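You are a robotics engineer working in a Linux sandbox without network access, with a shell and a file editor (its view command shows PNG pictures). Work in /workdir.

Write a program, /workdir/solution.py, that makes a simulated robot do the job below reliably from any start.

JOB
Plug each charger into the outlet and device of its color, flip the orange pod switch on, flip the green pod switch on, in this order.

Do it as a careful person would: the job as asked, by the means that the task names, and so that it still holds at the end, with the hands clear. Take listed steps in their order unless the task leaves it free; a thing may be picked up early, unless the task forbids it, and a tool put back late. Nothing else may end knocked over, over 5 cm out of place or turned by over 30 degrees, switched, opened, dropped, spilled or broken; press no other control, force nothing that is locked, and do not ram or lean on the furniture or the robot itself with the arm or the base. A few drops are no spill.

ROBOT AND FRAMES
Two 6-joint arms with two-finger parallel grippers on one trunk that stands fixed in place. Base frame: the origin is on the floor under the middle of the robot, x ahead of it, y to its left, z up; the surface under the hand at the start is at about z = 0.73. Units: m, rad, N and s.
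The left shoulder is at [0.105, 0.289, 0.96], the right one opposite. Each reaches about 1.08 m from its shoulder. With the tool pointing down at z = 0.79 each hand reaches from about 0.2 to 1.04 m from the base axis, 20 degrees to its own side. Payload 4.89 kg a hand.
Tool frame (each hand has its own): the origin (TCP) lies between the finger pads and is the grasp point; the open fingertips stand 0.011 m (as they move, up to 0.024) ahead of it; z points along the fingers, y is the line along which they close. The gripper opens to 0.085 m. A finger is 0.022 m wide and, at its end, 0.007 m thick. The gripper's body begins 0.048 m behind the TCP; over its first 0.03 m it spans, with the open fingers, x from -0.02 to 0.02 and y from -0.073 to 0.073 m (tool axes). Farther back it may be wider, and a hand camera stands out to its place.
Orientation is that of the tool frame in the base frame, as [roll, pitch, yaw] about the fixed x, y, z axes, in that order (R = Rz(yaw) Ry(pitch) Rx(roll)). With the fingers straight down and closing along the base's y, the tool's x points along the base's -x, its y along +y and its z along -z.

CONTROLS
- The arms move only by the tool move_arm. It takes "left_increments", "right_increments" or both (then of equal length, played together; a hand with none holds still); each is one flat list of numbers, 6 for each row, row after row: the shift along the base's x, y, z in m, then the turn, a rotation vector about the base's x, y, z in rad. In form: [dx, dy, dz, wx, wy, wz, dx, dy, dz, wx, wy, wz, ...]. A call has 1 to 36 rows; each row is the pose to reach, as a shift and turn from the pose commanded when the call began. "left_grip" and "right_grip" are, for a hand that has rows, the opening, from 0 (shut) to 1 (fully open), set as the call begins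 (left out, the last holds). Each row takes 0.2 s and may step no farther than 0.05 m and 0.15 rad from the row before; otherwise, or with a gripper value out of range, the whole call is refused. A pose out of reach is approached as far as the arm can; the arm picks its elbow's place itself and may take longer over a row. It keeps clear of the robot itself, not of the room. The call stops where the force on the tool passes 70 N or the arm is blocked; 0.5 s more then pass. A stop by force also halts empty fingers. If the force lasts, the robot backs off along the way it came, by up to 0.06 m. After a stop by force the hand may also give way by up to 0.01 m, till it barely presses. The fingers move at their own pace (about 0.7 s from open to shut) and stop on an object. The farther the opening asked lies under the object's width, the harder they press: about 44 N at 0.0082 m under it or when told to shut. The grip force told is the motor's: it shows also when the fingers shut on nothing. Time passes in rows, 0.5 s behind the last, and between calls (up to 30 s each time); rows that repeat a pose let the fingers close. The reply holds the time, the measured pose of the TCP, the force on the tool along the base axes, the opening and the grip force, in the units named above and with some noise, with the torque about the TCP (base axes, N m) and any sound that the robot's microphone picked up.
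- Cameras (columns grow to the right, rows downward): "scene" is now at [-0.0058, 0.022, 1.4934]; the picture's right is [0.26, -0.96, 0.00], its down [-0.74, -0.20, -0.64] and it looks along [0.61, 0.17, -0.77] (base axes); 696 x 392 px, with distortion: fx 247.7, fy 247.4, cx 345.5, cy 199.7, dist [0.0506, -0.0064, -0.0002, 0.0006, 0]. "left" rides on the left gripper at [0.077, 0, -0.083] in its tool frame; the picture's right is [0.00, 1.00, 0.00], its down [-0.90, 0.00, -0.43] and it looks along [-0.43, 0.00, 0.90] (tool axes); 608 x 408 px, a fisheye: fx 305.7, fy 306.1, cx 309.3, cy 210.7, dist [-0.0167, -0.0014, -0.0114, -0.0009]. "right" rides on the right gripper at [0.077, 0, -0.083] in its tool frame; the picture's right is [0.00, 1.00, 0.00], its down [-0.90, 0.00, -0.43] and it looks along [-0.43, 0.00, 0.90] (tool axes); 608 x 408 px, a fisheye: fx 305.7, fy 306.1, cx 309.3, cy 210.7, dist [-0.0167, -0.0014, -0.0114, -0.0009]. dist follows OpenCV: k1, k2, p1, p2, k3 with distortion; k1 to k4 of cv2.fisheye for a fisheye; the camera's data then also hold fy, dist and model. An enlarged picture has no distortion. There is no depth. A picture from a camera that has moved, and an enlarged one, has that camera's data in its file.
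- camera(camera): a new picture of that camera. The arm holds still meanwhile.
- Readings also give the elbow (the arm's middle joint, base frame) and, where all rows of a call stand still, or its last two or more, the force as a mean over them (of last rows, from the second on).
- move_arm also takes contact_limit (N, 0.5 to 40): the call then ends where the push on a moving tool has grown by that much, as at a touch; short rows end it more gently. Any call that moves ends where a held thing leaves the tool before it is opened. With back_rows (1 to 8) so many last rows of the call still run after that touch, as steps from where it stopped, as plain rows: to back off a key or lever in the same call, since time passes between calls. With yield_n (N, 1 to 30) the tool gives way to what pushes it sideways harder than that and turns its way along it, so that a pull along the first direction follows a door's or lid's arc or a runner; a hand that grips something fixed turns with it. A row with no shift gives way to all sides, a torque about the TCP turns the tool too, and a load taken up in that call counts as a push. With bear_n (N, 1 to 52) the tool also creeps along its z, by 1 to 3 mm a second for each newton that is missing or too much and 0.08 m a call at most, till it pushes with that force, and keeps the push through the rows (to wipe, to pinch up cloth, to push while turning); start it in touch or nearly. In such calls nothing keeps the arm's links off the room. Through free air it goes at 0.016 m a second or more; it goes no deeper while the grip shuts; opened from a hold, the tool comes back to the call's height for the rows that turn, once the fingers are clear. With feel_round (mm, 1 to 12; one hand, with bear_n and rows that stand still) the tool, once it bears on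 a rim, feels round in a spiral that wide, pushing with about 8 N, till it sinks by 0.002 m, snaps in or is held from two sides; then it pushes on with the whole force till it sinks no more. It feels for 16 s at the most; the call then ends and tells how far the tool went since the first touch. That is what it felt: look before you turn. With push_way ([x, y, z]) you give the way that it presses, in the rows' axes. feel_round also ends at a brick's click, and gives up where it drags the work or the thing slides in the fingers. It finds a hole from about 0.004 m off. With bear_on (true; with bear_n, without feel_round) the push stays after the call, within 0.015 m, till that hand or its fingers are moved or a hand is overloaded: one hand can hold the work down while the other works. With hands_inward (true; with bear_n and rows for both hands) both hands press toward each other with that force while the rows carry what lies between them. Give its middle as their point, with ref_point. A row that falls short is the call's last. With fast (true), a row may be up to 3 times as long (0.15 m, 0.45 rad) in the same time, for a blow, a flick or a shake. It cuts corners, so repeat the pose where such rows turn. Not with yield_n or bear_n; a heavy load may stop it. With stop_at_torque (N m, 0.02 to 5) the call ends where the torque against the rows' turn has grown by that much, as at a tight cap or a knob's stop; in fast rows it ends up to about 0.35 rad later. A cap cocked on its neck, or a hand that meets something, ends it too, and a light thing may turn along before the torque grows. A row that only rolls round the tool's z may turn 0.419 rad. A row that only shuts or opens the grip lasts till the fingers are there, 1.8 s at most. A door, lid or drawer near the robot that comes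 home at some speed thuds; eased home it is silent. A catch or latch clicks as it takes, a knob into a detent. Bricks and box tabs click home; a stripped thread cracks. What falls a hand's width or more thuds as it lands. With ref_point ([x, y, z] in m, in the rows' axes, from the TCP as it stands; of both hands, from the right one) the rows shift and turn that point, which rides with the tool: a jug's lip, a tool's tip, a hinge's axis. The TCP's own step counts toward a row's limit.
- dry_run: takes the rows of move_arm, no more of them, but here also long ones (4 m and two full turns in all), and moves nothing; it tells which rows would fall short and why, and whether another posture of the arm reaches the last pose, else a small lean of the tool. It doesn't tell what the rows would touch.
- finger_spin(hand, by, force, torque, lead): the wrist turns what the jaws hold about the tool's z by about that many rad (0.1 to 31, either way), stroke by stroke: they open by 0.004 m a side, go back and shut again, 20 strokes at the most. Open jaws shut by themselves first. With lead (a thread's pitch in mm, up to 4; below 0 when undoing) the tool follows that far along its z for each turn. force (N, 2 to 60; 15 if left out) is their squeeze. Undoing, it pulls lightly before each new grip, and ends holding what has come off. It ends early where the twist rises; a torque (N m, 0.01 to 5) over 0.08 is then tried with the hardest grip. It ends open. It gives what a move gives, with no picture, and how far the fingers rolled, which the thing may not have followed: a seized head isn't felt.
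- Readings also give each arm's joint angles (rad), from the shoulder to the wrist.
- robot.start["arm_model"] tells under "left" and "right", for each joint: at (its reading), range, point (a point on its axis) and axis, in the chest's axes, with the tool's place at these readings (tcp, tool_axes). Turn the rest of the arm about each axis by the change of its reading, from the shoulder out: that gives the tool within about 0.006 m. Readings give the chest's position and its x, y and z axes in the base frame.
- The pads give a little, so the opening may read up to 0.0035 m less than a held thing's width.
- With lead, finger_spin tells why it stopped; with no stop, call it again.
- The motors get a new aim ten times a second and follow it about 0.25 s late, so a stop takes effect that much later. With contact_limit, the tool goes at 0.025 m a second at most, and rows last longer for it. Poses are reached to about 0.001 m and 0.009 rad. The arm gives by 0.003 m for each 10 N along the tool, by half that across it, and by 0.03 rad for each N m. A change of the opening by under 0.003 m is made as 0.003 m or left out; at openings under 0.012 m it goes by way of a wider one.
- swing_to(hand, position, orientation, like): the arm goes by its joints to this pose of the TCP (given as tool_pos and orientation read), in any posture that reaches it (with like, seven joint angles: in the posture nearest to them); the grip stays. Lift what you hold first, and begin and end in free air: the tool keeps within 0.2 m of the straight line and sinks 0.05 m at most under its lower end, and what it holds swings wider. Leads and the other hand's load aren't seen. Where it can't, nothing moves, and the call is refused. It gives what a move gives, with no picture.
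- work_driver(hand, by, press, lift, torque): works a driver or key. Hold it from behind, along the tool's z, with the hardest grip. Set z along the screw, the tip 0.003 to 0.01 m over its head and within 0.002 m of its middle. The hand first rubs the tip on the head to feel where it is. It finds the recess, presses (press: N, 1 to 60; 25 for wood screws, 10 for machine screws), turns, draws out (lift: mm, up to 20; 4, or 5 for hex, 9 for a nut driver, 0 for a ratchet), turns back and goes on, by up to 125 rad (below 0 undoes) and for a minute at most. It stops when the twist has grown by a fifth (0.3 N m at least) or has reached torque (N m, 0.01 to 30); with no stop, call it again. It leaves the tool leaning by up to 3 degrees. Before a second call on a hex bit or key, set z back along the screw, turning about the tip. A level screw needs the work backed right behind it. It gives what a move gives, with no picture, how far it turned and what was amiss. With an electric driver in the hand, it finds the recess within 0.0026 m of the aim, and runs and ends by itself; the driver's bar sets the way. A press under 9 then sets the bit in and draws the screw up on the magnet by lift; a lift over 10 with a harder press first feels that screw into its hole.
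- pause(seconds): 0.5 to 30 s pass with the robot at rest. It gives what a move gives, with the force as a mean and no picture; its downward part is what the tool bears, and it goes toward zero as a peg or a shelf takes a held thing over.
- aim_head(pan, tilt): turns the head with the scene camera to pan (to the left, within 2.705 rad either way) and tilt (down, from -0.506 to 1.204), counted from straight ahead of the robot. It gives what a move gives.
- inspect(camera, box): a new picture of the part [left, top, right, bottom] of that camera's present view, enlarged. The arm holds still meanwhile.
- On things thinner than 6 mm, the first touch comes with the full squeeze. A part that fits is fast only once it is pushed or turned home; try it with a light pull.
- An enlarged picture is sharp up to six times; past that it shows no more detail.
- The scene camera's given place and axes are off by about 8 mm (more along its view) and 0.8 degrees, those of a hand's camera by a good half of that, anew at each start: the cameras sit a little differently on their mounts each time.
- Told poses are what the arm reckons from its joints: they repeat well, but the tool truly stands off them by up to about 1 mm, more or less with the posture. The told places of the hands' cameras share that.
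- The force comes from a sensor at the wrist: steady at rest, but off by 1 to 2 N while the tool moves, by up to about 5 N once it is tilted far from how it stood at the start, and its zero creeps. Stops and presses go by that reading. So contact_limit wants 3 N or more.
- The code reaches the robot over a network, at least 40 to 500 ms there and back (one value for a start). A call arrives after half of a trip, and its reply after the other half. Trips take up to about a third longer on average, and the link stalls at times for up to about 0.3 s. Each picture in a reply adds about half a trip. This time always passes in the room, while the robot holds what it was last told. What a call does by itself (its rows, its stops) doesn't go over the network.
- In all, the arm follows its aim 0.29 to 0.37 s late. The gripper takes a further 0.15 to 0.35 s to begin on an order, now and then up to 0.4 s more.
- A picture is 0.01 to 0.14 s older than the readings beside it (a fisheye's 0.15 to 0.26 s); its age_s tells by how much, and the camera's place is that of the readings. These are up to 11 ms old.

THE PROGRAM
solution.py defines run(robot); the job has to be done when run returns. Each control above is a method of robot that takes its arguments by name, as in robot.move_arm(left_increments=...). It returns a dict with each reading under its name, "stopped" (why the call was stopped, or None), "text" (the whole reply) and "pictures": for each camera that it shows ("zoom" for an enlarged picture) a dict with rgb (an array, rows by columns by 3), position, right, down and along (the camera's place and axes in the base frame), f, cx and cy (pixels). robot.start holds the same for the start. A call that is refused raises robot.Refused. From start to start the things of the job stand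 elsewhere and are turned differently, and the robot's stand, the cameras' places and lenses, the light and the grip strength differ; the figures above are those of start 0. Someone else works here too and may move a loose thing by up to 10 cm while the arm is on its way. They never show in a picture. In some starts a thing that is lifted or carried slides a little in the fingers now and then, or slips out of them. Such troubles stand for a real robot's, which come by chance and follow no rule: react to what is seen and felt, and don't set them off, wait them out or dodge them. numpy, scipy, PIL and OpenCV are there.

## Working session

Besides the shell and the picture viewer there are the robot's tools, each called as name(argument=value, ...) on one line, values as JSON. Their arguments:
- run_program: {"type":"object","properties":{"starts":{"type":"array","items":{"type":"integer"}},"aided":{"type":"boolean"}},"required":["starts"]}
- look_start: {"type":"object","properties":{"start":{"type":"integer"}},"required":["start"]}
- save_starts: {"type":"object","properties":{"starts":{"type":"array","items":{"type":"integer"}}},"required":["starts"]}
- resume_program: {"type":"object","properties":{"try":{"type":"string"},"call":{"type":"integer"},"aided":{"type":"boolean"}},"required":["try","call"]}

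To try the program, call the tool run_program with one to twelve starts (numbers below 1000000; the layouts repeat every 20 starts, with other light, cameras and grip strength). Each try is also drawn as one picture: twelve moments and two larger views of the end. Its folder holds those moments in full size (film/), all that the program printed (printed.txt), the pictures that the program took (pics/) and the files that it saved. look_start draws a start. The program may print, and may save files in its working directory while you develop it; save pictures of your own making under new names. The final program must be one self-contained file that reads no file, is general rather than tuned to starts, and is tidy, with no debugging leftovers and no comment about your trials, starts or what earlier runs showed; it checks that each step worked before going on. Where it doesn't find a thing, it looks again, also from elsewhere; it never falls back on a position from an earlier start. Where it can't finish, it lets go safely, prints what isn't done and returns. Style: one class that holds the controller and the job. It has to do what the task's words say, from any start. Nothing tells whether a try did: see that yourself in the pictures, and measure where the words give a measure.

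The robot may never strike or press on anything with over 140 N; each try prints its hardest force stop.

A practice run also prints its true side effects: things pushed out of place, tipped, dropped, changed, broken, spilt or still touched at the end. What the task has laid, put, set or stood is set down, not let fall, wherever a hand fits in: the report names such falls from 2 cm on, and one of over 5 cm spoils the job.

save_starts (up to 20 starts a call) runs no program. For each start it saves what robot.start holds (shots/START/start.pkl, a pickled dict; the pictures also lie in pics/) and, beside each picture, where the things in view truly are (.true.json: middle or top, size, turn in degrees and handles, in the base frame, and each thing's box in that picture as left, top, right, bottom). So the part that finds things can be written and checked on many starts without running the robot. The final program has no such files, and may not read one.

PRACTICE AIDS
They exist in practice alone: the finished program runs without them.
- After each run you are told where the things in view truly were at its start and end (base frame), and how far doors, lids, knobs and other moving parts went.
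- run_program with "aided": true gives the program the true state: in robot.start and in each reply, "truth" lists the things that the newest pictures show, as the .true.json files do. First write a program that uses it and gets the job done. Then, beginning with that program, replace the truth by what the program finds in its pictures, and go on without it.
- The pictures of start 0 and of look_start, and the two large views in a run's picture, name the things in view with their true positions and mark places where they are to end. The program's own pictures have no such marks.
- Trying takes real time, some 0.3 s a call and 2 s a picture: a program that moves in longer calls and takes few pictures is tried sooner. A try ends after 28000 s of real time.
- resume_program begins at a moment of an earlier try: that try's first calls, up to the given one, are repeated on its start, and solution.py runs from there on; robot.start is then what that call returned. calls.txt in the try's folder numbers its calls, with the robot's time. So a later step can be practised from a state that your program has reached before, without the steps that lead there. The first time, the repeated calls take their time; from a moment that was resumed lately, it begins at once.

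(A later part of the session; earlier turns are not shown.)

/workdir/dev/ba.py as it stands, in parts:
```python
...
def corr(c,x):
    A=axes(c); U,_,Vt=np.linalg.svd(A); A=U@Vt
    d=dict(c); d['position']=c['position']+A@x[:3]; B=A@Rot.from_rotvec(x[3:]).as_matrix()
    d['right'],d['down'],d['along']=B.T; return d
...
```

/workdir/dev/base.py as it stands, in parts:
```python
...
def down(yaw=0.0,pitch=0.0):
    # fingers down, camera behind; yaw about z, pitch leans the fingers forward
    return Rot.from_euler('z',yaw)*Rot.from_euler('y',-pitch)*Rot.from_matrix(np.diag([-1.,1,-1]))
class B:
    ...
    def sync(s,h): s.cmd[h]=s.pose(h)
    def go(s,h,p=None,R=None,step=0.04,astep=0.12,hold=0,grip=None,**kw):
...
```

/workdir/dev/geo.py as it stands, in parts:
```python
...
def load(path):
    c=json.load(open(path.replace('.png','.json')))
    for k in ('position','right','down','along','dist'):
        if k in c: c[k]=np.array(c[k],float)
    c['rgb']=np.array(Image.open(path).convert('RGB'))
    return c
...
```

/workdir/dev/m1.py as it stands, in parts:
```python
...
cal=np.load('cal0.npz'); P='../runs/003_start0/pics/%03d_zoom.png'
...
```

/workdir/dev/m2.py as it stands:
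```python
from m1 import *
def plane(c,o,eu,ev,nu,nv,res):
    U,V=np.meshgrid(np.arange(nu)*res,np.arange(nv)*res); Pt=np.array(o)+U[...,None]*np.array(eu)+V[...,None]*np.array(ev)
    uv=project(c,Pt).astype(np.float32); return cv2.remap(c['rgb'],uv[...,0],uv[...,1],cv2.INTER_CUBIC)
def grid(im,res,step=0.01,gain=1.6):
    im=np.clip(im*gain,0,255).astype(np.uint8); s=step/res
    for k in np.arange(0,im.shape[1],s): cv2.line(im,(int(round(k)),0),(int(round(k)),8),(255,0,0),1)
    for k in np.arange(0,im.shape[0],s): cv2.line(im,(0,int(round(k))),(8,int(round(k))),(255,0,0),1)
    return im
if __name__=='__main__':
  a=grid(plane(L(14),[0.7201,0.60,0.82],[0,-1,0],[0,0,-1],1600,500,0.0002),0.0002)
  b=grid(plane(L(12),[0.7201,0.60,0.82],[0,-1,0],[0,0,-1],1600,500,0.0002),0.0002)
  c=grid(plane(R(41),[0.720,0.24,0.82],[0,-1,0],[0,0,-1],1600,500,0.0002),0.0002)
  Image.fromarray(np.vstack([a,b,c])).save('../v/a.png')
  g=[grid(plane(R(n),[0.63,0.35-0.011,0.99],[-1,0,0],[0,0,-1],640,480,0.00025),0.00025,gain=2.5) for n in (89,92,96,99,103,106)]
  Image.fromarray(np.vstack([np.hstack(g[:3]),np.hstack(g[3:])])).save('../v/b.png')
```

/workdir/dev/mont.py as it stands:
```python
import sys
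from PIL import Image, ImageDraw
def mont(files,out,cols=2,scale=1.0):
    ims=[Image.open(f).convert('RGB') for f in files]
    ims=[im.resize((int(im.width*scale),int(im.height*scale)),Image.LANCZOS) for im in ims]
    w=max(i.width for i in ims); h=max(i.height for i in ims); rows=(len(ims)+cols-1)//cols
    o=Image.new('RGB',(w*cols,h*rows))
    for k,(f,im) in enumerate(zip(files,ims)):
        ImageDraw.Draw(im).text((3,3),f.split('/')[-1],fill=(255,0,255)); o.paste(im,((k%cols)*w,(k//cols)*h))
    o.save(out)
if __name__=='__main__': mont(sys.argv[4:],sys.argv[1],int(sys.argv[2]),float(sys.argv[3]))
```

View /workdir/v/a.png

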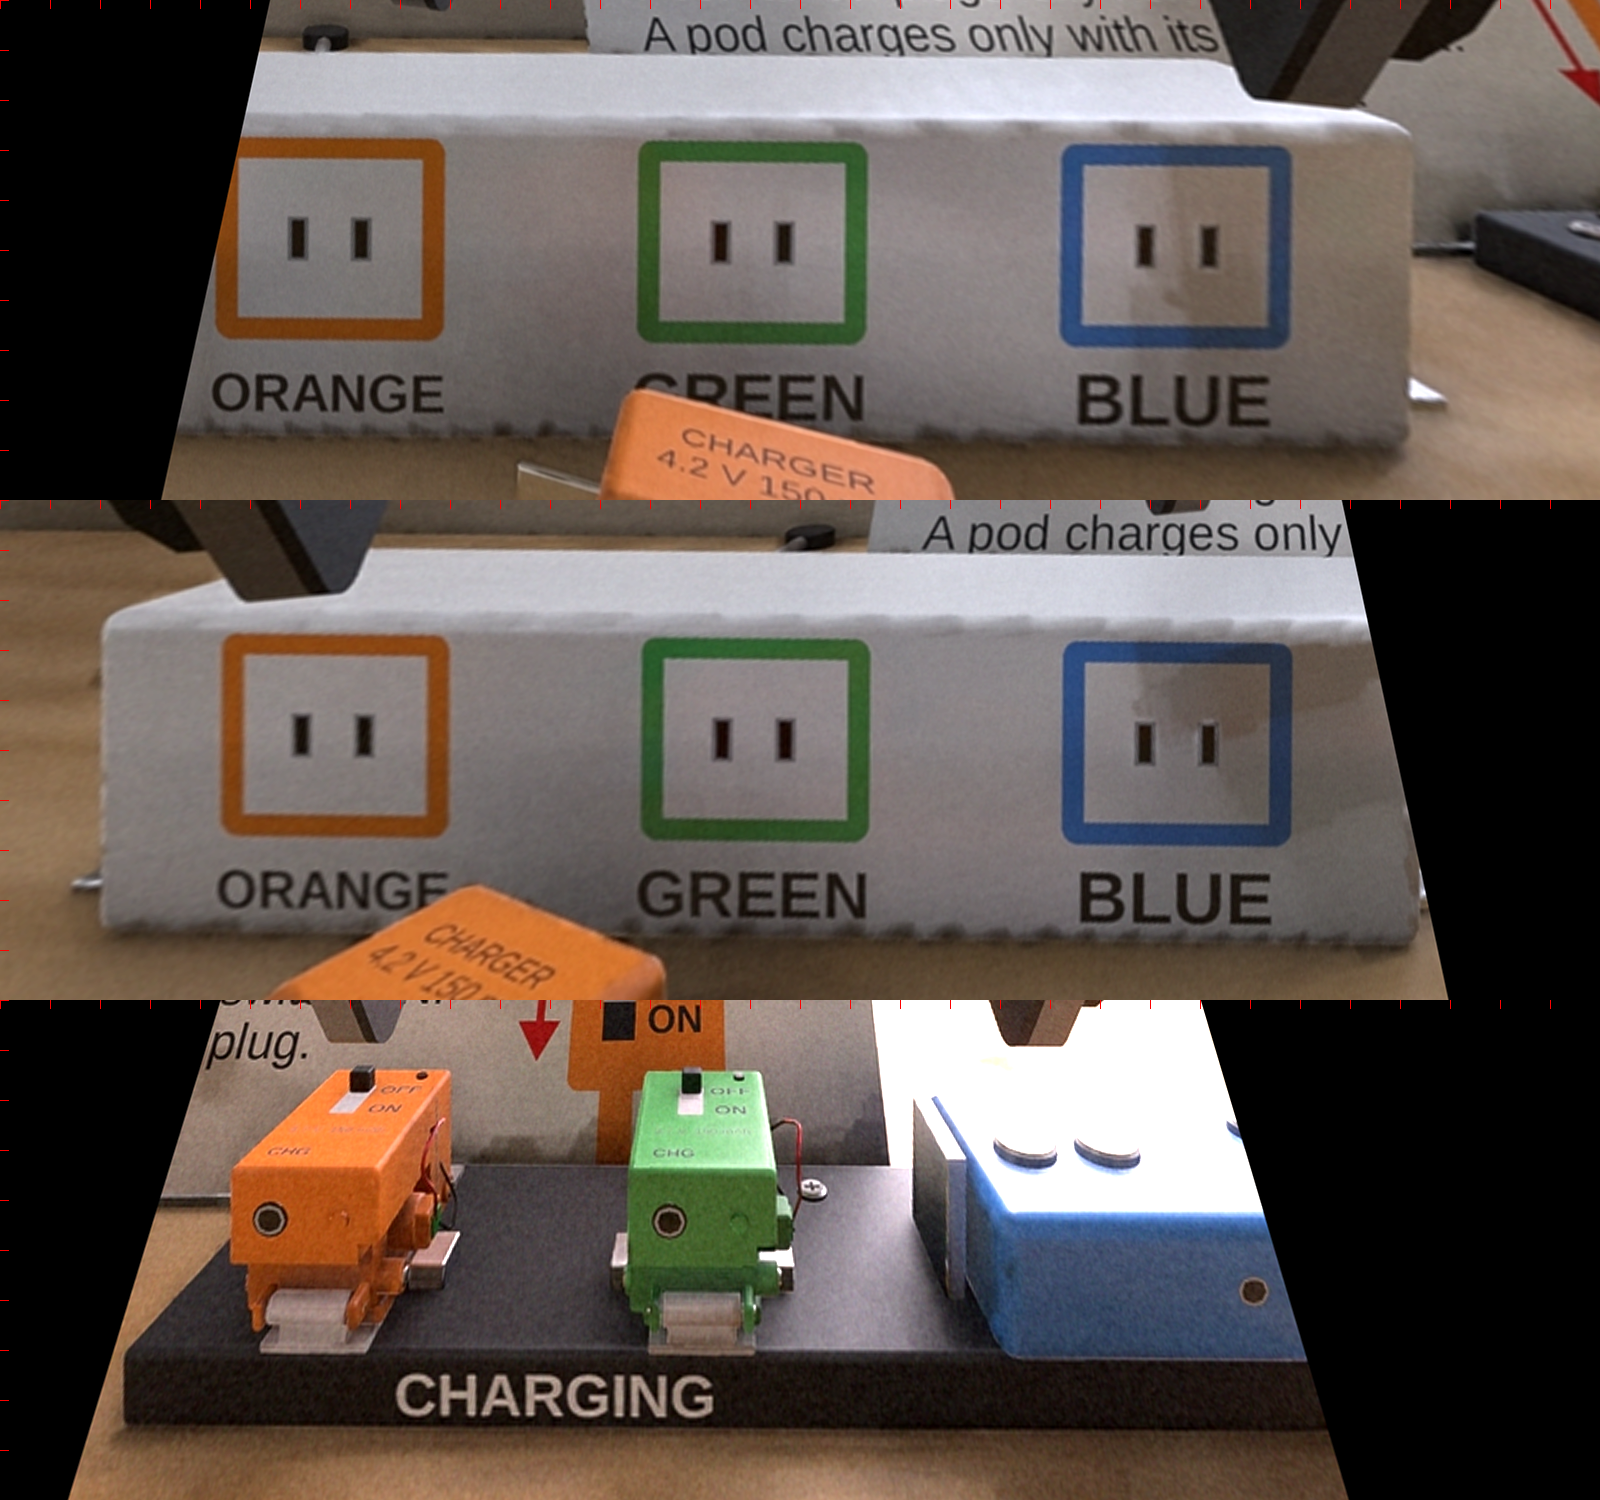

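View /workdir/v/b.png

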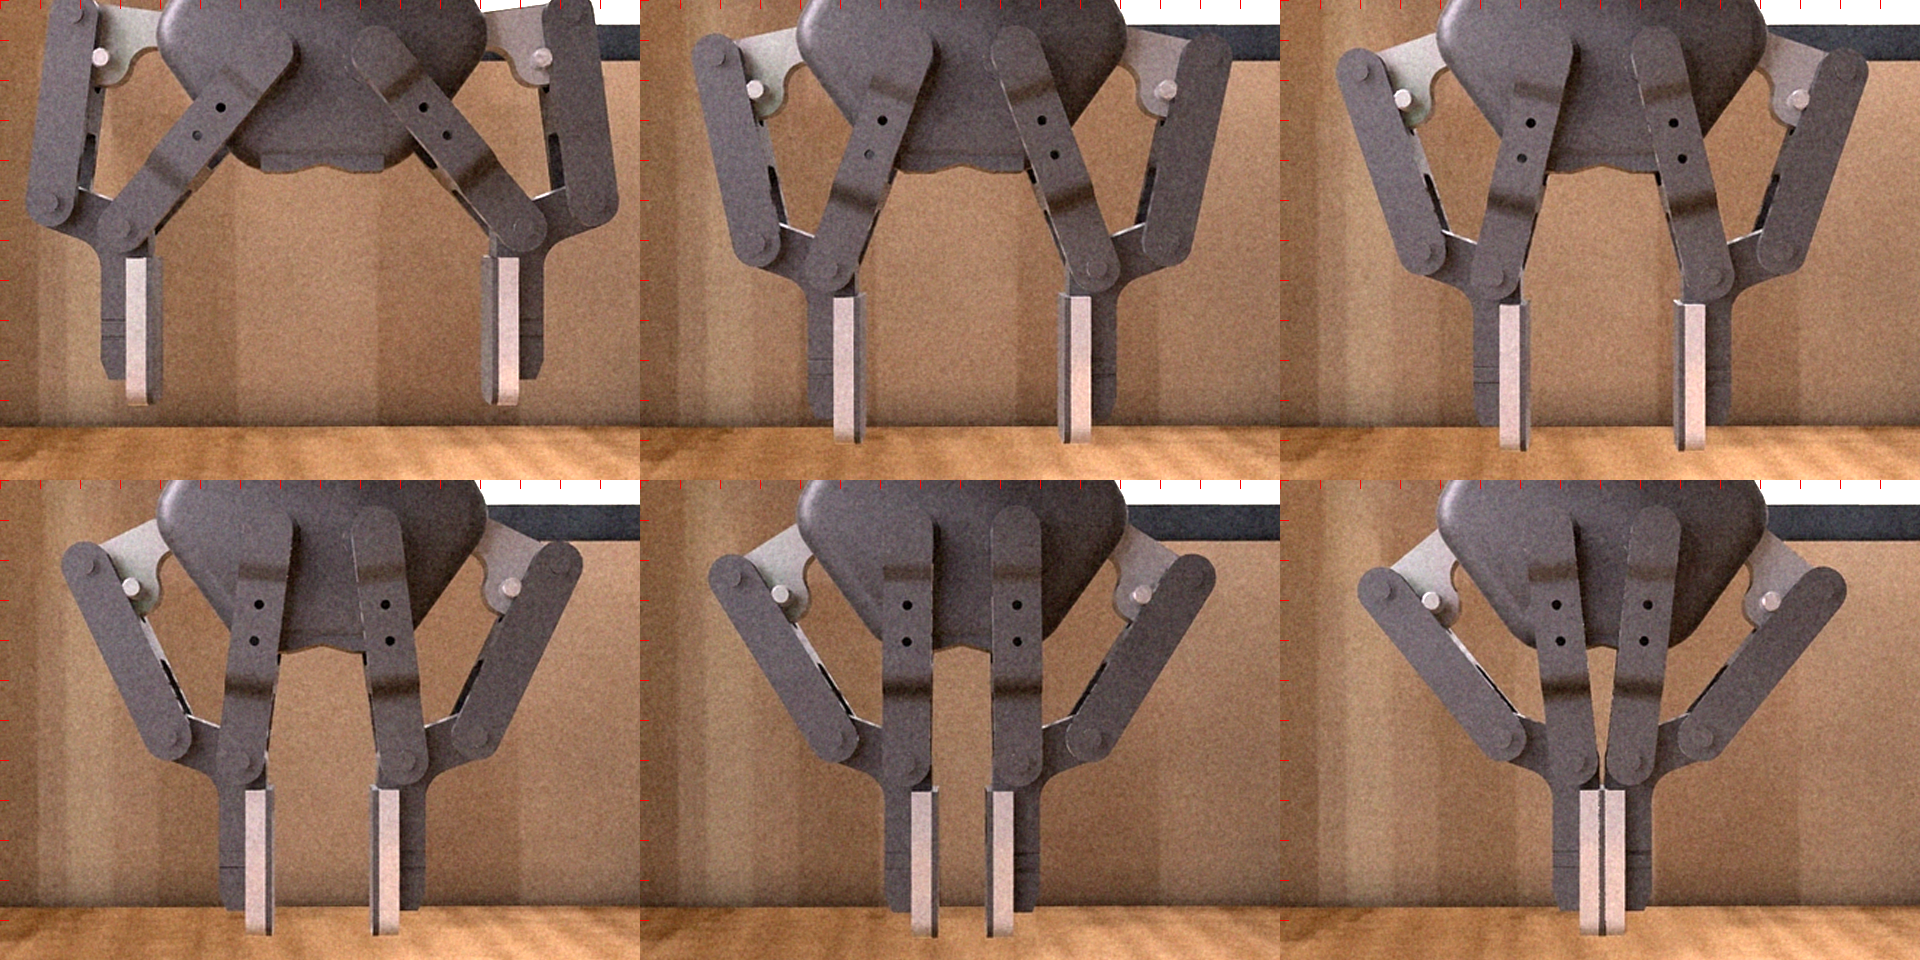

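```bash
cd /workdir/dev; cat > m3.py <<'E'
from m2 import *
P2='../runs/002_start0/pics/%03d_zoom.png'
out=[]
c=corr(load(P2%29),cal['l']); a=np.radians(66); e=np.array([np.cos(a),np.sin(a),0]); n=np.array([-np.sin(a),np.cos(a),0])
r=[]
for z in (0.764,0.750):
    r.append(grid(plane(c,np.array([0.476,0.396,z])-0.045*e+0.025*n,e,-n,900,500,0.0001),0.0001,0.005,1.3))
out.append(np.hstack(r))
c=corr(load(P2%25),cal['r']); a=np.radians(-78); e=np.array([np.cos(a),np.sin(a),0]); n=np.array([-np.sin(a),np.cos(a),0])
r=[]
for z in (0.742,0.736):
    r.append(grid(plane(c,np.array([0.427,-0.06,z])-0.03*e+0.015*n,e,-n,900,450,0.0002/3),0.0002/3,0.005,1.3))
out.append(np.hstack(r))
Image.fromarray(np.vstack(out)).save('../v/a.png')
E
python3 m3.py
```

```text
(no output)
```

View /workdir/v/a.png

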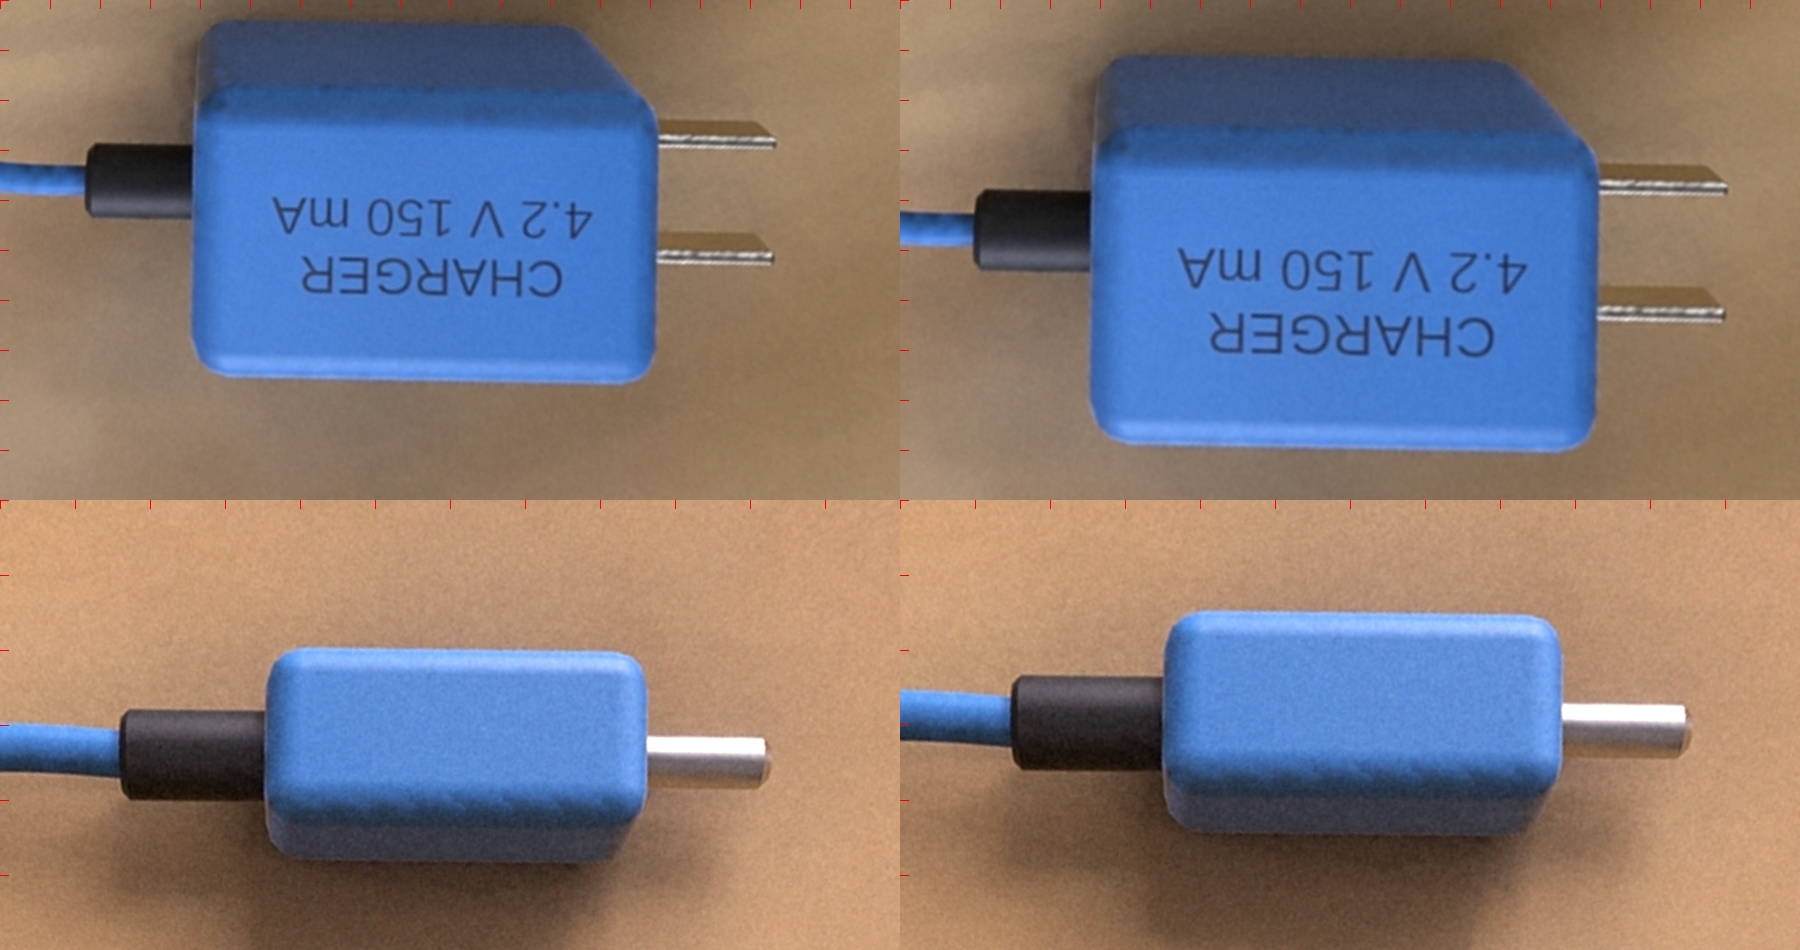

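```bash
cd /workdir; sed -i "s/print(h,'->'.*/print(h,'->',np.round(p,4),'at',s.last[h+'_tool_pos'],s.last[h+'_orientation'],'F',s.last[h+'_ft_force'],'T',s.last[h+'_ft_torque'],'w',s.last[h+'_gripper_width'],s.last['stopped'],[l for l in s.last['text'].split('\\\\n') if not l.startswith(('left','right','chest','head','t:'))])/" dev/base.py; cat dev/base.py > solution.py; cat >> solution.py <<'E'
def run(robot):
    b=B(robot)
    a=np.radians(66); e=np.array([np.cos(a),np.sin(a),0]); c=np.array([0.476,0.396,0.7567])-0.002*e
    b.go('left',c+[0,0,0.07],down(a),grip=0.6,hold=2); robot.inspect(camera='left',box=[210,170,410,370])
    b.go('left',c,hold=2); b.go('left',grip=0,hold=4)
    b.go('left',c+[0,0,0.06],hold=2); robot.camera(camera='left'); robot.inspect(camera='left',box=[230,190,390,350])
    b.go('left',[0.64,0.365,0.82],down(0))
    z=0.7817
    b.go('left',[0.66,0.365,z],hold=3); robot.inspect(camera='left',box=[230,190,390,350])
    for dy,dz in [(0.004,0),(0.002,0),(0.001,0),(0,0),(-0.001,0),(-0.002,0),(0,0.002),(0,0.001),(0,-0.001),(0,-0.002)]:
        print('probe',dy,dz)
        b.go('left',[0.675,0.365+dy,z+dz],down(0),hold=2)
        b.go('left',[0.690,0.365+dy,z+dz],down(0),step=0.001,contact_limit=4,hold=1)
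        b.go('left',[0.675,0.365+dy,z+dz],down(0))
    b.go('left',[0.675,0.365,z],down(0),hold=2); robot.inspect(camera='left',box=[230,190,390,350])
    for x in np.arange(0.678,0.703,0.002):
        r=b.go('left',[x,0.365,z],hold=2)
        if abs(r['left_ft_force'][0])>45: break
    robot.inspect(camera='left',box=[230,190,390,350])
    b.sync('left'); b.go('left',hold=2)
    b.go('left',grip=0.55,hold=3); b.go('left',b.cmd['left'][0]+[0,0,0.07]); robot.inspect(camera='left',box=[210,150,410,350])
    r=robot.camera(camera='scene'); print([t for t in r['truth'] if 'blue' in t['name']])
E
```

```text
(no output)
```

run_program(starts=[0], aided=true)

```text
start 0: the program ran to its end; ended at 90 s after 61 calls; force stops 0; side effects: none; picture: runs/004_start0/film.png
truly, at the start (base frame, m): orange charger lead middle [0.627, 0.211, 0.734]; orange charger middle [0.668, 0.468, 0.747], turned -22.0 degrees; orange charger plug middle [0.634, -0.037, 0.736], turned -166.0 degrees; green charger lead middle [0.603, 0.278, 0.733]; green charger middle [0.573, 0.525, 0.747], turned -6.0 degrees; green charger plug middle [0.678, 0.054, 0.736], turned -150.0 degrees; blue charger lead middle [0.426, 0.165, 0.733]; blue charger middle [0.476, 0.396, 0.747], turned -24.0 degrees; blue charger plug middle [0.427, -0.06, 0.736], turned -168.0 degrees; yellow gear middle [0.624, -0.242, 0.752], turned -90.0 degrees; receiver module middle [0.678, -0.25, 0.755], turned -90.0 degrees; white gear middle [0.624, -0.31, 0.752], turned -90.0 degrees; drive housing middle [0.525, -0.32, 0.751], turned -90.0 degrees; battery pack middle [0.678, -0.31, 0.756], turned -90.0 degrees; red shaft gear middle [0.624, -0.378, 0.77], turned -90.0 degrees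; drive motor middle [0.678, -0.37, 0.755], turned -90.0 degrees
truly, at the end (base frame, m): orange charger lead middle [0.627, 0.211, 0.734]; orange charger middle [0.668, 0.468, 0.747], turned -22.0 degrees; orange charger plug middle [0.634, -0.037, 0.736], turned -166.0 degrees; green charger lead middle [0.603, 0.278, 0.733]; green charger middle [0.573, 0.525, 0.747], turned -6.0 degrees; green charger plug middle [0.678, 0.054, 0.736], turned -150.0 degrees; blue charger lead middle [0.527, 0.224, 0.739]; blue charger middle [0.696, 0.365, 0.772], turned -90.0 degrees; blue charger plug middle [0.439, 0.011, 0.736], turned 169.0 degrees; charging chart middle [0.892, 0.255, 0.863], turned -88.0 degrees; yellow gear middle [0.624, -0.242, 0.752], turned -90.0 degrees; receiver module middle [0.678, -0.25, 0.755], turned -90.0 degrees; white gear middle [0.624, -0.31, 0.752], turned -90.0 degrees; drive housing middle [0.525, -0.32, 0.751], turned -90.0 degrees; battery pack middle [0.678, -0.31, 0.756], turned -90.0 degrees; red shaft gear middle [0.624, -0.378, 0.77], turned -90.0 degrees
0, -3.135] F [0.8, -0.7, -0.9] T [0.1, 0.11, 0.01] w 0.03 None []
left -> [0.682  0.365  0.7817] at [0.6819, 0.3644, 0.7814] [3.137, 0.0, -3.135] F [-0.7, -0.1, -0.5] T [-0.05, -0.01, -0.01] w 0.03 None []
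left -> [0.684  0.365  0.7817] at [0.684, 0.3641, 0.7818] [3.138, 0.0, -3.14] F [-0.3, -2.1, -1.0] T [0.03, 0.0, -0.07] w 0.03 None []
left -> [0.686  0.365  0.7817] at [0.685, 0.3643, 0.7821] [3.138, -0.002, -3.14] F [-4.0, -2.5, 0.0] T [0.04, -0.01, -0.09] w 0.03 None []
left -> [0.688  0.365  0.7817] at [0.686, 0.3642, 0.782] [3.138, 0.0, -3.14] F [-8.4, -2.9, 2.4] T [0.01, -0.08, -0.1] w 0.03 None []
left -> [0.69   0.365  0.7817] at [0.6885, 0.3643, 0.7818] [3.138, -0.002, -3.14] F [-8.0, -2.9, 2.6] T [0.06, -0.09, -0.07] w 0.03 None []
left -> [0.692  0.365  0.7817] at [0.6902, 0.3643, 0.7819] [3.138, -0.002, -3.141] F [-8.1, -2.9, 2.7] T [-0.03, -0.09, -0.1] w 0.03 None []
left -> [0.694  0.365  0.7817] at [0.6909, 0.3641, 0.782] [3.138, -0.002, -3.138] F [-12.2, -0.5, 4.0] T [-0.04, -0.06, -0.03] w 0.03 None []
left -> [0.696  0.365  0.7817] at [0.6914, 0.3641, 0.7821] [3.138, -0.007, -3.138] F [-14.9, -1.1, 3.4] T [0.01, 0.03, -0.04] w 0.03 None []
left -> [0.698  0.365  0.7817] at [0.6922, 0.3641, 0.7823] [3.138, -0.007, -3.14] F [-21.1, -2.0, 6.3] T [-0.01, -0.05, -0.07] w 0.03 None []
left -> [0.7    0.365  0.7817] at [0.6943, 0.3641, 0.7821] [3.138, -0.008, -3.138] F [-20.9, -0.7, 6.6] T [0.01, 0.02, -0.03] w 0.03 None []
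left -> [0.702  0.365  0.7817] at [0.6948, 0.3641, 0.7821] [3.138, -0.01, -3.14] F [-23.4, -2.1, 5.2] T [0.02, -0.02, -0.06] w 0.03 None []
left -> [0.6948 0.3641 0.7821] at [0.6948, 0.3641, 0.7821] [3.138, -0.01, -3.14] F [-23.3, -2.2, 5.1] T [0.04, -0.03, -0.05] w 0.03 None []
left -> [0.6948 0.3641 0.7821] at [0.6951, 0.3645, 0.7813] [3.138, -0.01, -3.14] F [0.0, 0.2, -0.4] T [-0.03, 0.01, 0.01] w 0.0468 None []
left -> [0.6948 0.3641 0.8521] at [0.7021, 0.3646, 0.8518] [3.135, -0.001, -3.14] F [0.0, -0.5, -0.8] T [0.08, 0.0, -0.01] w 0.0468 None []
[{'name': 'blue charger lead', 'centre': [0.527, 0.224, 0.739], 'corners': [[0.443, 0.033, 0.736], [0.658, 0.365, 0.772], [0.62, 0.362, 0.759], [0.443, 0.033, 0.736]], 'top_z': 0.772}, {'name': 'blue charger', 'centre': [0.696, 0.365, 0.772], 'size': [0.03, 0.034, 0.076], 'yaw': -90.0, 'tilt': 90, 'foot_top_z': [0.755, 0.789]}, {'name': 'blue charger plug', 'centre': [0.439, 0.011, 0.736], 'size': [0.012, 0.012, 0.045], 'yaw': 169.0, 'tilt': 90, 'foot_top_z': [0.73, 0.742]}]
```

```bash
cd /workdir; R=$(ls -d runs/* | tail -1); cut -c1-260 $R/printed.txt | sed 's/^left -> //' ; python3 dev/mont.py v/a.png 4 0.75 $R/pics/*zoom.png $(ls $R/pics/*scene.png | tail -1) $(ls $R/pics/*left.png | tail -1)
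```

```text
[0.4752 0.3942 0.8267] at [0.4753, 0.3945, 0.8269] [3.14, 0.002, -1.992] F [-0.2, -0.7, 0.2] T [0.1, -0.02, 0.01] w 0.0512 None []
[0.4752 0.3942 0.7567] at [0.4754, 0.3941, 0.7569] [3.14, 0.002, -1.992] F [0.3, -0.3, 0.9] T [0.04, 0.04, 0.02] w 0.0512 None []
[0.4752 0.3942 0.7567] at [0.4753, 0.3941, 0.7571] [3.14, 0.002, -1.992] F [0.0, -0.1, 1.4] T [0.01, 0.01, 0.01] w 0.03 None []
[0.4752 0.3942 0.8167] at [0.4751, 0.3941, 0.8171] [3.14, 0.002, -1.992] F [-0.3, 0.0, -0.4] T [0.0, -0.03, -0.01] w 0.03 None []
[0.64  0.365 0.82 ] at [0.6399, 0.3655, 0.8195] [3.142, 0.007, -3.141] F [-0.9, 0.0, -0.5] T [-0.02, -0.12, 0.01] w 0.03 None []
[0.66   0.365  0.7817] at [0.6598, 0.3648, 0.7816] [-3.138, -0.002, 3.141] F [0.5, 0.0, -0.1] T [-0.02, 0.07, 0.01] w 0.03 None []
probe 0.004 0
[0.675  0.369  0.7817] at [0.6749, 0.3689, 0.7815] [-3.138, -0.002, 3.141] F [-0.8, -0.6, -0.4] T [0.07, -0.1, 0.0] w 0.03 None []
[0.69   0.369  0.7817] at [0.6811, 0.3694, 0.7815] [-3.138, -0.002, 3.141] F [-1.1, 0.1, 0.2] T [-0.04, -0.11, -0.01] w 0.03 stopped in row 9 (left hand): the force on the tool changed by as much as was asked; the commanded pose now lies on the row's l
[0.675  0.369  0.7817] at [0.6751, 0.3692, 0.7825] [-3.138, 0.0, 3.141] F [1.0, -0.9, -0.6] T [0.13, 0.15, 0.01] w 0.03 None []
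probe 0.002 0
[0.675  0.367  0.7817] at [0.6755, 0.3671, 0.7822] [-3.138, -0.002, 3.141] F [0.0, -0.7, -0.7] T [0.11, 0.02, 0.01] w 0.03 None []
[0.69   0.367  0.7817] at [0.681, 0.3667, 0.7815] [3.136, 0.002, 3.142] F [-0.2, -0.7, 0.2] T [0.07, 0.05, 0.01] w 0.03 stopped in row 9 (left hand): the force on the tool changed by as much as was asked; the commanded pose now lies on the row's line, 
[0.675  0.367  0.7817] at [0.6752, 0.3671, 0.7825] [-3.138, 0.005, -3.142] F [1.0, -0.2, 0.0] T [0.02, 0.16, 0.01] w 0.03 None []
probe 0.001 0
[0.675  0.366  0.7817] at [0.6752, 0.366, 0.7821] [-3.138, 0.005, -3.142] F [0.9, 0.1, -0.5] T [-0.01, 0.14, 0.01] w 0.03 None []
[0.69   0.366  0.7817] at [0.6812, 0.3659, 0.7814] [-3.138, 0.005, -3.142] F [0.0, -0.3, -0.3] T [0.02, 0.07, 0.01] w 0.03 stopped in row 9 (left hand): the force on the tool changed by as much as was asked; the commanded pose now lies on the row's lin
[0.675  0.366  0.7817] at [0.6754, 0.3666, 0.7826] [3.14, -0.005, -3.141] F [0.7, -1.1, -1.0] T [0.17, 0.1, -0.01] w 0.03 None []
probe 0 0
[0.675  0.365  0.7817] at [0.675, 0.3652, 0.7822] [3.14, -0.007, 3.142] F [0.4, -0.2, -0.9] T [0.03, 0.06, 0.0] w 0.03 None []
[0.69   0.365  0.7817] at [0.6821, 0.3648, 0.7822] [3.14, -0.005, -3.142] F [-0.8, -0.4, -0.4] T [-0.03, -0.12, 0.0] w 0.03 stopped in row 10 (left hand): the force on the tool changed by as much as was asked; the commanded pose now lies on the row's l
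[0.675  0.365  0.7817] at [0.6752, 0.3652, 0.782] [-3.138, 0.004, -3.141] F [0.4, -0.6, -0.1] T [0.1, 0.07, 0.02] w 0.03 None []
probe -0.001 0
[0.675  0.364  0.7817] at [0.6751, 0.364, 0.7816] [-3.14, 0.002, -3.141] F [1.0, 0.0, -0.1] T [-0.01, 0.15, 0.01] w 0.03 None []
[0.69   0.364  0.7817] at [0.685, 0.3641, 0.7819] [-3.14, 0.002, -3.141] F [-0.1, -0.8, -0.4] T [0.05, -0.04, -0.02] w 0.03 stopped in row 12 (left hand): the force on the tool changed by as much as was asked; the commanded pose now lies on the row's l
[0.675  0.364  0.7817] at [0.6747, 0.3642, 0.7818] [-3.14, 0.002, -3.141] F [0.4, -0.3, -0.6] T [0.03, 0.07, 0.0] w 0.03 None []
probe -0.002 0
[0.675  0.363  0.7817] at [0.6746, 0.3631, 0.7817] [-3.14, 0.002, -3.141] F [0.3, -0.1, -0.5] T [0.0, 0.06, 0.01] w 0.03 None []
[0.69   0.363  0.7817] at [0.683, 0.3638, 0.7816] [-3.14, 0.002, -3.14] F [0.0, 0.4, -0.7] T [0.05, 0.0, 0.04] w 0.03 stopped in row 11 (left hand): the force on the tool changed by as much as was asked; the commanded pose now lies on the row's line, a
[0.675  0.363  0.7817] at [0.6746, 0.3625, 0.7822] [3.135, 0.0, 3.141] F [-0.3, 0.2, -0.6] T [-0.03, -0.03, 0.0] w 0.03 None []
probe 0 0.002
[0.675  0.365  0.7837] at [0.6752, 0.3644, 0.7838] [3.135, 0.0, 3.141] F [-0.3, -0.2, -0.6] T [0.02, -0.03, 0.02] w 0.03 None []
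[0.69   0.365  0.7837] at [0.6822, 0.3645, 0.7831] [3.135, 0.0, 3.141] F [-0.7, -0.4, -0.8] T [0.05, -0.08, 0.0] w 0.03 stopped in row 10 (left hand): the force on the tool changed by as much as was asked; the commanded pose now lies on the row's line,
[0.675  0.365  0.7837] at [0.6753, 0.3647, 0.7846] [-3.138, -0.004, -3.142] F [0.3, 0.2, 0.1] T [-0.03, 0.06, 0.0] w 0.03 None []
probe 0 0.001
[0.675  0.365  0.7827] at [0.6752, 0.3646, 0.7834] [-3.138, -0.005, -3.142] F [-0.2, -0.4, -0.2] T [0.07, -0.01, 0.01] w 0.03 None []
[0.69   0.365  0.7827] at [0.6847, 0.3643, 0.7825] [-3.138, -0.004, -3.142] F [2.4, -2.4, -1.4] T [0.15, 0.05, -0.03] w 0.03 stopped in row 12 (left hand): the force on the tool changed by as much as was asked; the commanded pose now lies on the row's 
[0.675  0.365  0.7827] at [0.6739, 0.3663, 0.7838] [-3.14, 0.002, 3.14] F [0.2, -0.3, -0.5] T [0.07, 0.04, -0.01] w 0.03 None []
probe 0 -0.001
[0.675  0.365  0.7807] at [0.6739, 0.366, 0.7811] [-3.14, 0.002, 3.14] F [0.0, 0.1, 0.0] T [-0.01, 0.0, -0.01] w 0.03 None []
[0.69   0.365  0.7807] at [0.6816, 0.3656, 0.7816] [-3.14, 0.002, 3.14] F [-0.5, -0.8, -0.2] T [0.04, -0.03, -0.02] w 0.03 stopped in row 11 (left hand): the force on the tool changed by as much as was asked; the commanded pose now lies on the row's li
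[0.675  0.365  0.7807] at [0.6749, 0.3651, 0.7805] [-3.14, 0.002, 3.14] F [0.1, 0.0, -0.9] T [0.01, 0.02, 0.02] w 0.03 None []
probe 0 -0.002
[0.675  0.365  0.7797] at [0.675, 0.3649, 0.7793] [-3.14, 0.002, 3.14] F [0.4, -0.1, -0.6] T [0.01, 0.05, 0.02] w 0.03 None []
[0.69   0.365  0.7797] at [0.681, 0.3653, 0.78] [-3.14, 0.002, 3.14] F [-0.4, 0.4, 0.0] T [-0.07, 0.03, 0.0] w 0.03 stopped in row 9 (left hand): the force on the tool changed by as much as was asked; the commanded pose now lies on the row's line, as f
[0.675  0.365  0.7797] at [0.6751, 0.3649, 0.7796] [3.134, 0.0, -3.135] F [1.5, -0.2, -0.2] T [0.04, 0.21, 0.02] w 0.03 None []
[0.675  0.365  0.7817] at [0.6752, 0.3647, 0.7816] [3.134, 0.0, -3.135] F [1.2, -0.3, -0.5] T [0.04, 0.17, 0.01] w 0.03 None []
[0.678  0.365  0.7817] at [0.6783, 0.3646, 0.7814] [3.134, 0.0, -3.135] F [0.9, -0.9, -0.4] T [0.12, 0.13, 0.02] w 0.03 None []
[0.68   0.365  0.7817] at [0.6799, 0.3649, 0.7812] [3.134, 0.0, -3.135] F [0.8, -0.7, -0.9] T [0.1, 0.11, 0.01] w 0.03 None []
[0.682  0.365  0.7817] at [0.6819, 0.3644, 0.7814] [3.137, 0.0, -3.135] F [-0.7, -0.1, -0.5] T [-0.05, -0.01, -0.01] w 0.03 None []
[0.684  0.365  0.7817] at [0.684, 0.3641, 0.7818] [3.138, 0.0, -3.14] F [-0.3, -2.1, -1.0] T [0.03, 0.0, -0.07] w 0.03 None []
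[0.686  0.365  0.7817] at [0.685, 0.3643, 0.7821] [3.138, -0.002, -3.14] F [-4.0, -2.5, 0.0] T [0.04, -0.01, -0.09] w 0.03 None []
[0.688  0.365  0.7817] at [0.686, 0.3642, 0.782] [3.138, 0.0, -3.14] F [-8.4, -2.9, 2.4] T [0.01, -0.08, -0.1] w 0.03 None []
[0.69   0.365  0.7817] at [0.6885, 0.3643, 0.7818] [3.138, -0.002, -3.14] F [-8.0, -2.9, 2.6] T [0.06, -0.09, -0.07] w 0.03 None []
[0.692  0.365  0.7817] at [0.6902, 0.3643, 0.7819] [3.138, -0.002, -3.141] F [-8.1, -2.9, 2.7] T [-0.03, -0.09, -0.1] w 0.03 None []
[0.694  0.365  0.7817] at [0.6909, 0.3641, 0.782] [3.138, -0.002, -3.138] F [-12.2, -0.5, 4.0] T [-0.04, -0.06, -0.03] w 0.03 None []
[0.696  0.365  0.7817] at [0.6914, 0.3641, 0.7821] [3.138, -0.007, -3.138] F [-14.9, -1.1, 3.4] T [0.01, 0.03, -0.04] w 0.03 None []
[0.698  0.365  0.7817] at [0.6922, 0.3641, 0.7823] [3.138, -0.007, -3.14] F [-21.1, -2.0, 6.3] T [-0.01, -0.05, -0.07] w 0.03 None []
[0.7    0.365  0.7817] at [0.6943, 0.3641, 0.7821] [3.138, -0.008, -3.138] F [-20.9, -0.7, 6.6] T [0.01, 0.02, -0.03] w 0.03 None []
[0.702  0.365  0.7817] at [0.6948, 0.3641, 0.7821] [3.138, -0.01, -3.14] F [-23.4, -2.1, 5.2] T [0.02, -0.02, -0.06] w 0.03 None []
[0.6948 0.3641 0.7821] at [0.6948, 0.3641, 0.7821] [3.138, -0.01, -3.14] F [-23.3, -2.2, 5.1] T [0.04, -0.03, -0.05] w 0.03 None []
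[0.6948 0.3641 0.7821] at [0.6951, 0.3645, 0.7813] [3.138, -0.01, -3.14] F [0.0, 0.2, -0.4] T [-0.03, 0.01, 0.01] w 0.0468 None []
[0.6948 0.3641 0.8521] at [0.7021, 0.3646, 0.8518] [3.135, -0.001, -3.14] F [0.0, -0.5, -0.8] T [0.08, 0.0, -0.01] w 0.0468 None []
[{'name': 'blue charger lead', 'centre': [0.527, 0.224, 0.739], 'corners': [[0.443, 0.033, 0.736], [0.658, 0.365, 0.772], [0.62, 0.362, 0.759], [0.443, 0.033, 0.736]], 'top_z': 0.772}, {'name': 'blue charger', 'centre': [0.696, 0.365, 0.772], 'size': [0.03, 0.
```

View /workdir/v/a.png

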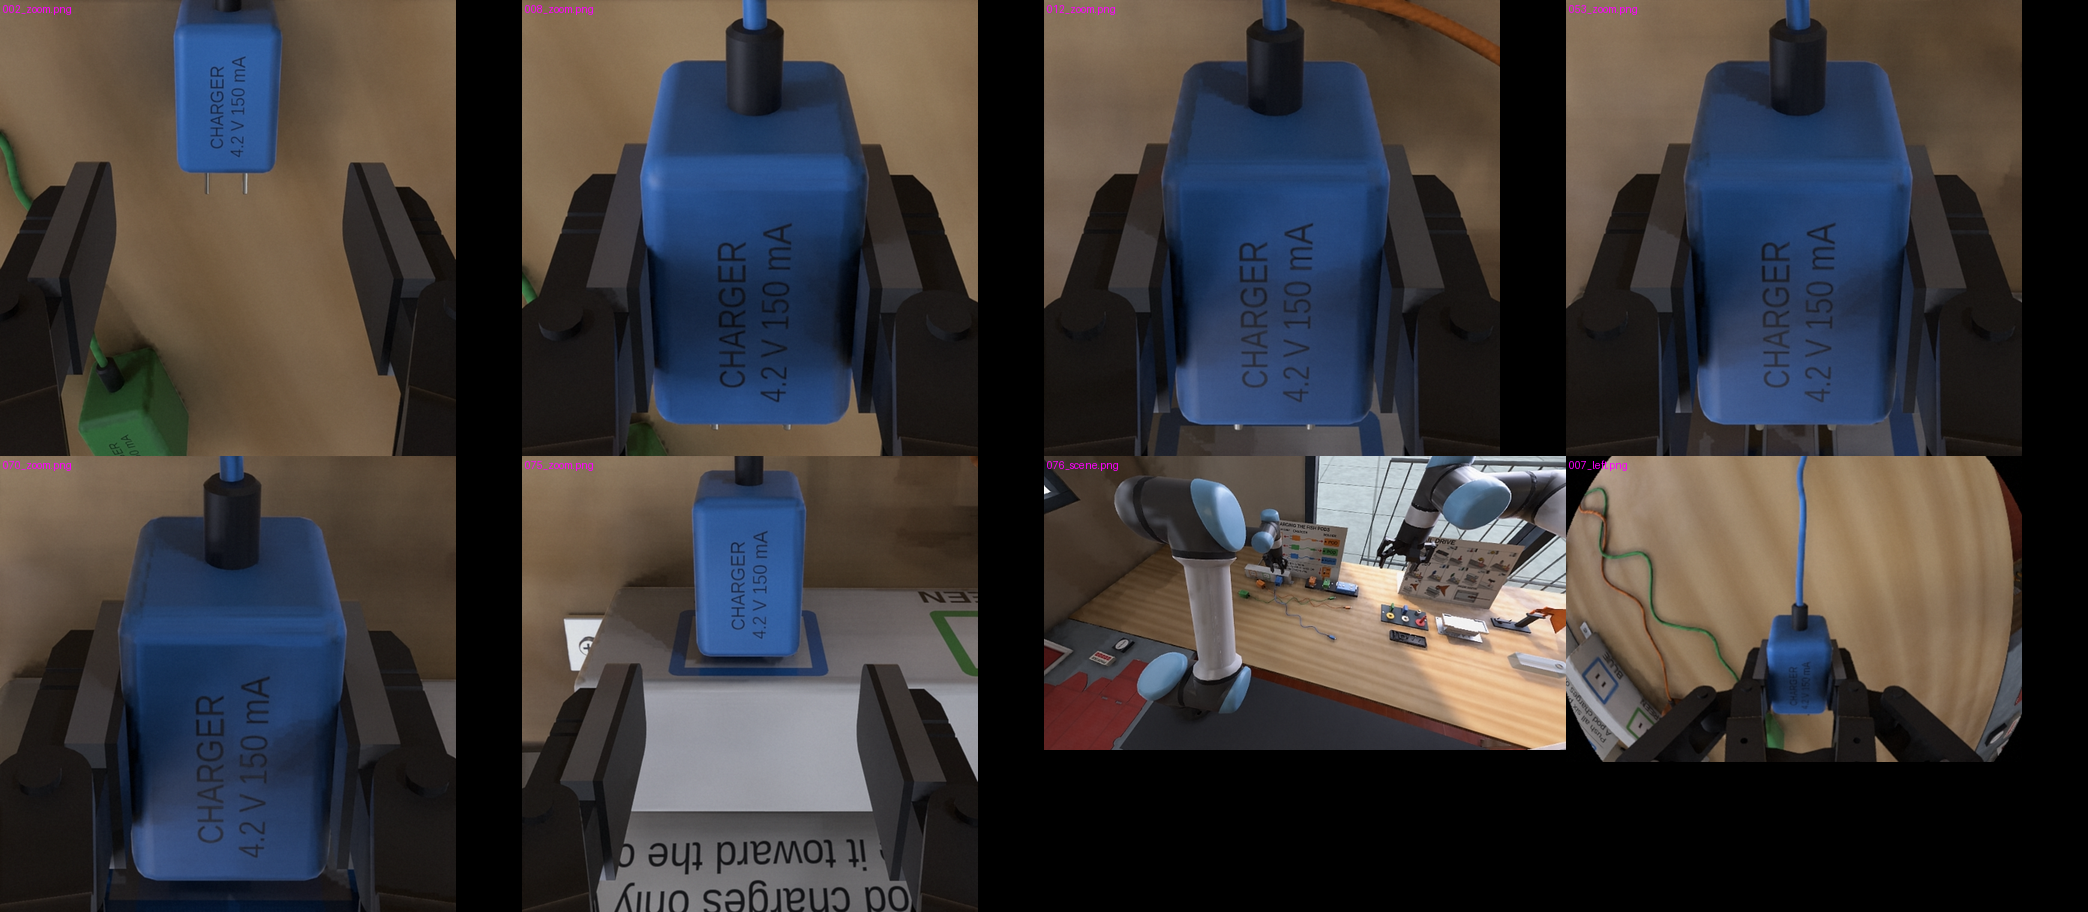

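```bash
cd /workdir; R=$(ls -d runs/* | tail -1); grep -m2 stopped $R/printed.txt; cat dev/base.py > solution.py; cat >> solution.py <<'E'
def run(robot):
    b=B(robot)
    a=np.radians(66); e=np.array([np.cos(a),np.sin(a),0]); c=np.array([0.476,0.396,0.7567])-0.002*e
    b.go('left',c+[0,0,0.07],down(a),grip=0.6,hold=2)
    b.go('left',c,hold=2); b.go('left',grip=0,hold=4)
    b.go('left',c+[0,0,0.06],hold=2)
    b.go('left',[0.64,0.365,0.82],down(0))
    z=0.782
    b.go('left',[0.675,0.3665,z+0.0015],hold=3)
    b.go('left',hold=3,bear_n=20,feel_round=4,push_way=[1,0,0])
    b.go('left',hold=3)
    r=robot.camera(camera='scene'); print([t for t in r['truth'] if 'blue charger'==t['name']])
    for n in (25,30,35,40,45,50):
        b.go('left',hold=8,bear_n=n,push_way=[1,0,0])
    r=robot.camera(camera='scene'); print([t for t in r['truth'] if 'blue charger'==t['name']])
    b.go('left',hold=2,grip=0.55); p=b.cmd['left'][0]; b.go('left',p+[0,0,0.07]); robot.inspect(camera='left',box=[210,150,410,350])
    b.go('left',[0.55,0.45,0.95])
    # orange plug
    a=np.radians(-76); e=np.array([np.cos(a),np.sin(a),0]); c=np.array([0.634,-0.037,0.755])-0.002*e
    b.go('right',c+[0,0,0.06],down(a),grip=0.33,hold=2); robot.inspect(camera='right',box=[240,170,380,310])
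    b.go('right',c,step=0.02,hold=2); robot.inspect(camera='right',box=[250,220,370,340]); b.go('right',grip=0,hold=4); robot.inspect(camera='right',box=[250,220,370,340])
    b.go('right',c+[0,0,0.07],hold=2); robot.inspect(camera='right',box=[250,220,370,340])
    b.go('right',[0.66,0.186,0.82],down(0))
    z=0.776+0.019
    b.go('right',[0.68,0.186,z],hold=3); robot.inspect(camera='right',box=[250,220,370,340])
    b.go('right',[0.69,0.186,z],hold=3); robot.inspect(camera='right',box=[250,220,370,340])
    for dy,dz in [(0.003,0),(0.002,0),(0.001,0),(0,0),(-0.001,0),(-0.002,0),(0,0.002),(0,0.001),(0,-0.001),(0,-0.002)]:
        print('probe',dy,dz)
        b.go('right',[0.692,0.186+dy,z+dz],down(0),hold=2)
        b.go('right',[0.700,0.186+dy,z+dz],down(0),step=0.002,hold=2)
        b.go('right',[0.692,0.186+dy,z+dz],down(0))
    b.go('right',[0.692,0.186-0.0015,z+0.0015],down(0),hold=2); robot.inspect(camera='right',box=[250,220,370,340])
    b.go('right',hold=3,bear_n=12,feel_round=4,push_way=[1,0,0])
    for n in (16,20,25,30):
        b.go('right',hold=8,bear_n=n,push_way=[1,0,0])
    robot.inspect(camera='right',box=[250,220,370,340])
    b.go('right',hold=2,grip=0.35); p=b.cmd['right'][0]; b.go('right',p+[0,0,0.05],hold=2); r=robot.inspect(camera='right',box=[240,170,380,310])
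    r=robot.camera(camera='right'); print([t for t in r['truth'] if 'orange' in t['name']])
    b.go('right',[0.775,0.182,0.84],grip=0,hold=2)
    b.go('right',[0.775,0.182,0.812],hold=2); robot.inspect(camera='right',box=[240,170,380,310])
    for x in np.arange(0.768,0.754,-0.002): b.go('right',[x,0.182,0.812],hold=2)
    b.go('right',[0.772,0.182,0.812]); b.go('right',[0.772,0.182,0.85]); b.go('right',[0.75,0.182,0.86],grip=1,hold=2); robot.inspect(camera='right',box=[240,170,380,310])
E
```

```text
left -> [0.69   0.369  0.7817] at [0.6811, 0.3694, 0.7815] [-3.138, -0.002, 3.141] F [-1.1, 0.1, 0.2] T [-0.04, -0.11, -0.01] w 0.03 stopped in row 9 (left hand): the force on the tool changed by as much as was asked; the commanded pose now lies on the row's line, as far along as the tool got ["stopped in row 9 (left hand): the force on the tool changed by as much as was asked; the commanded pose now lies on the row's line, as far along as the tool got"]
left -> [0.69   0.367  0.7817] at [0.681, 0.3667, 0.7815] [3.136, 0.002, 3.142] F [-0.2, -0.7, 0.2] T [0.07, 0.05, 0.01] w 0.03 stopped in row 9 (left hand): the force on the tool changed by as much as was asked; the commanded pose now lies on the row's line, as far along as the tool got ["stopped in row 9 (left hand): the force on the tool changed by as much as was asked; the commanded pose now lies on the row's line, as far along as the tool got"]
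```

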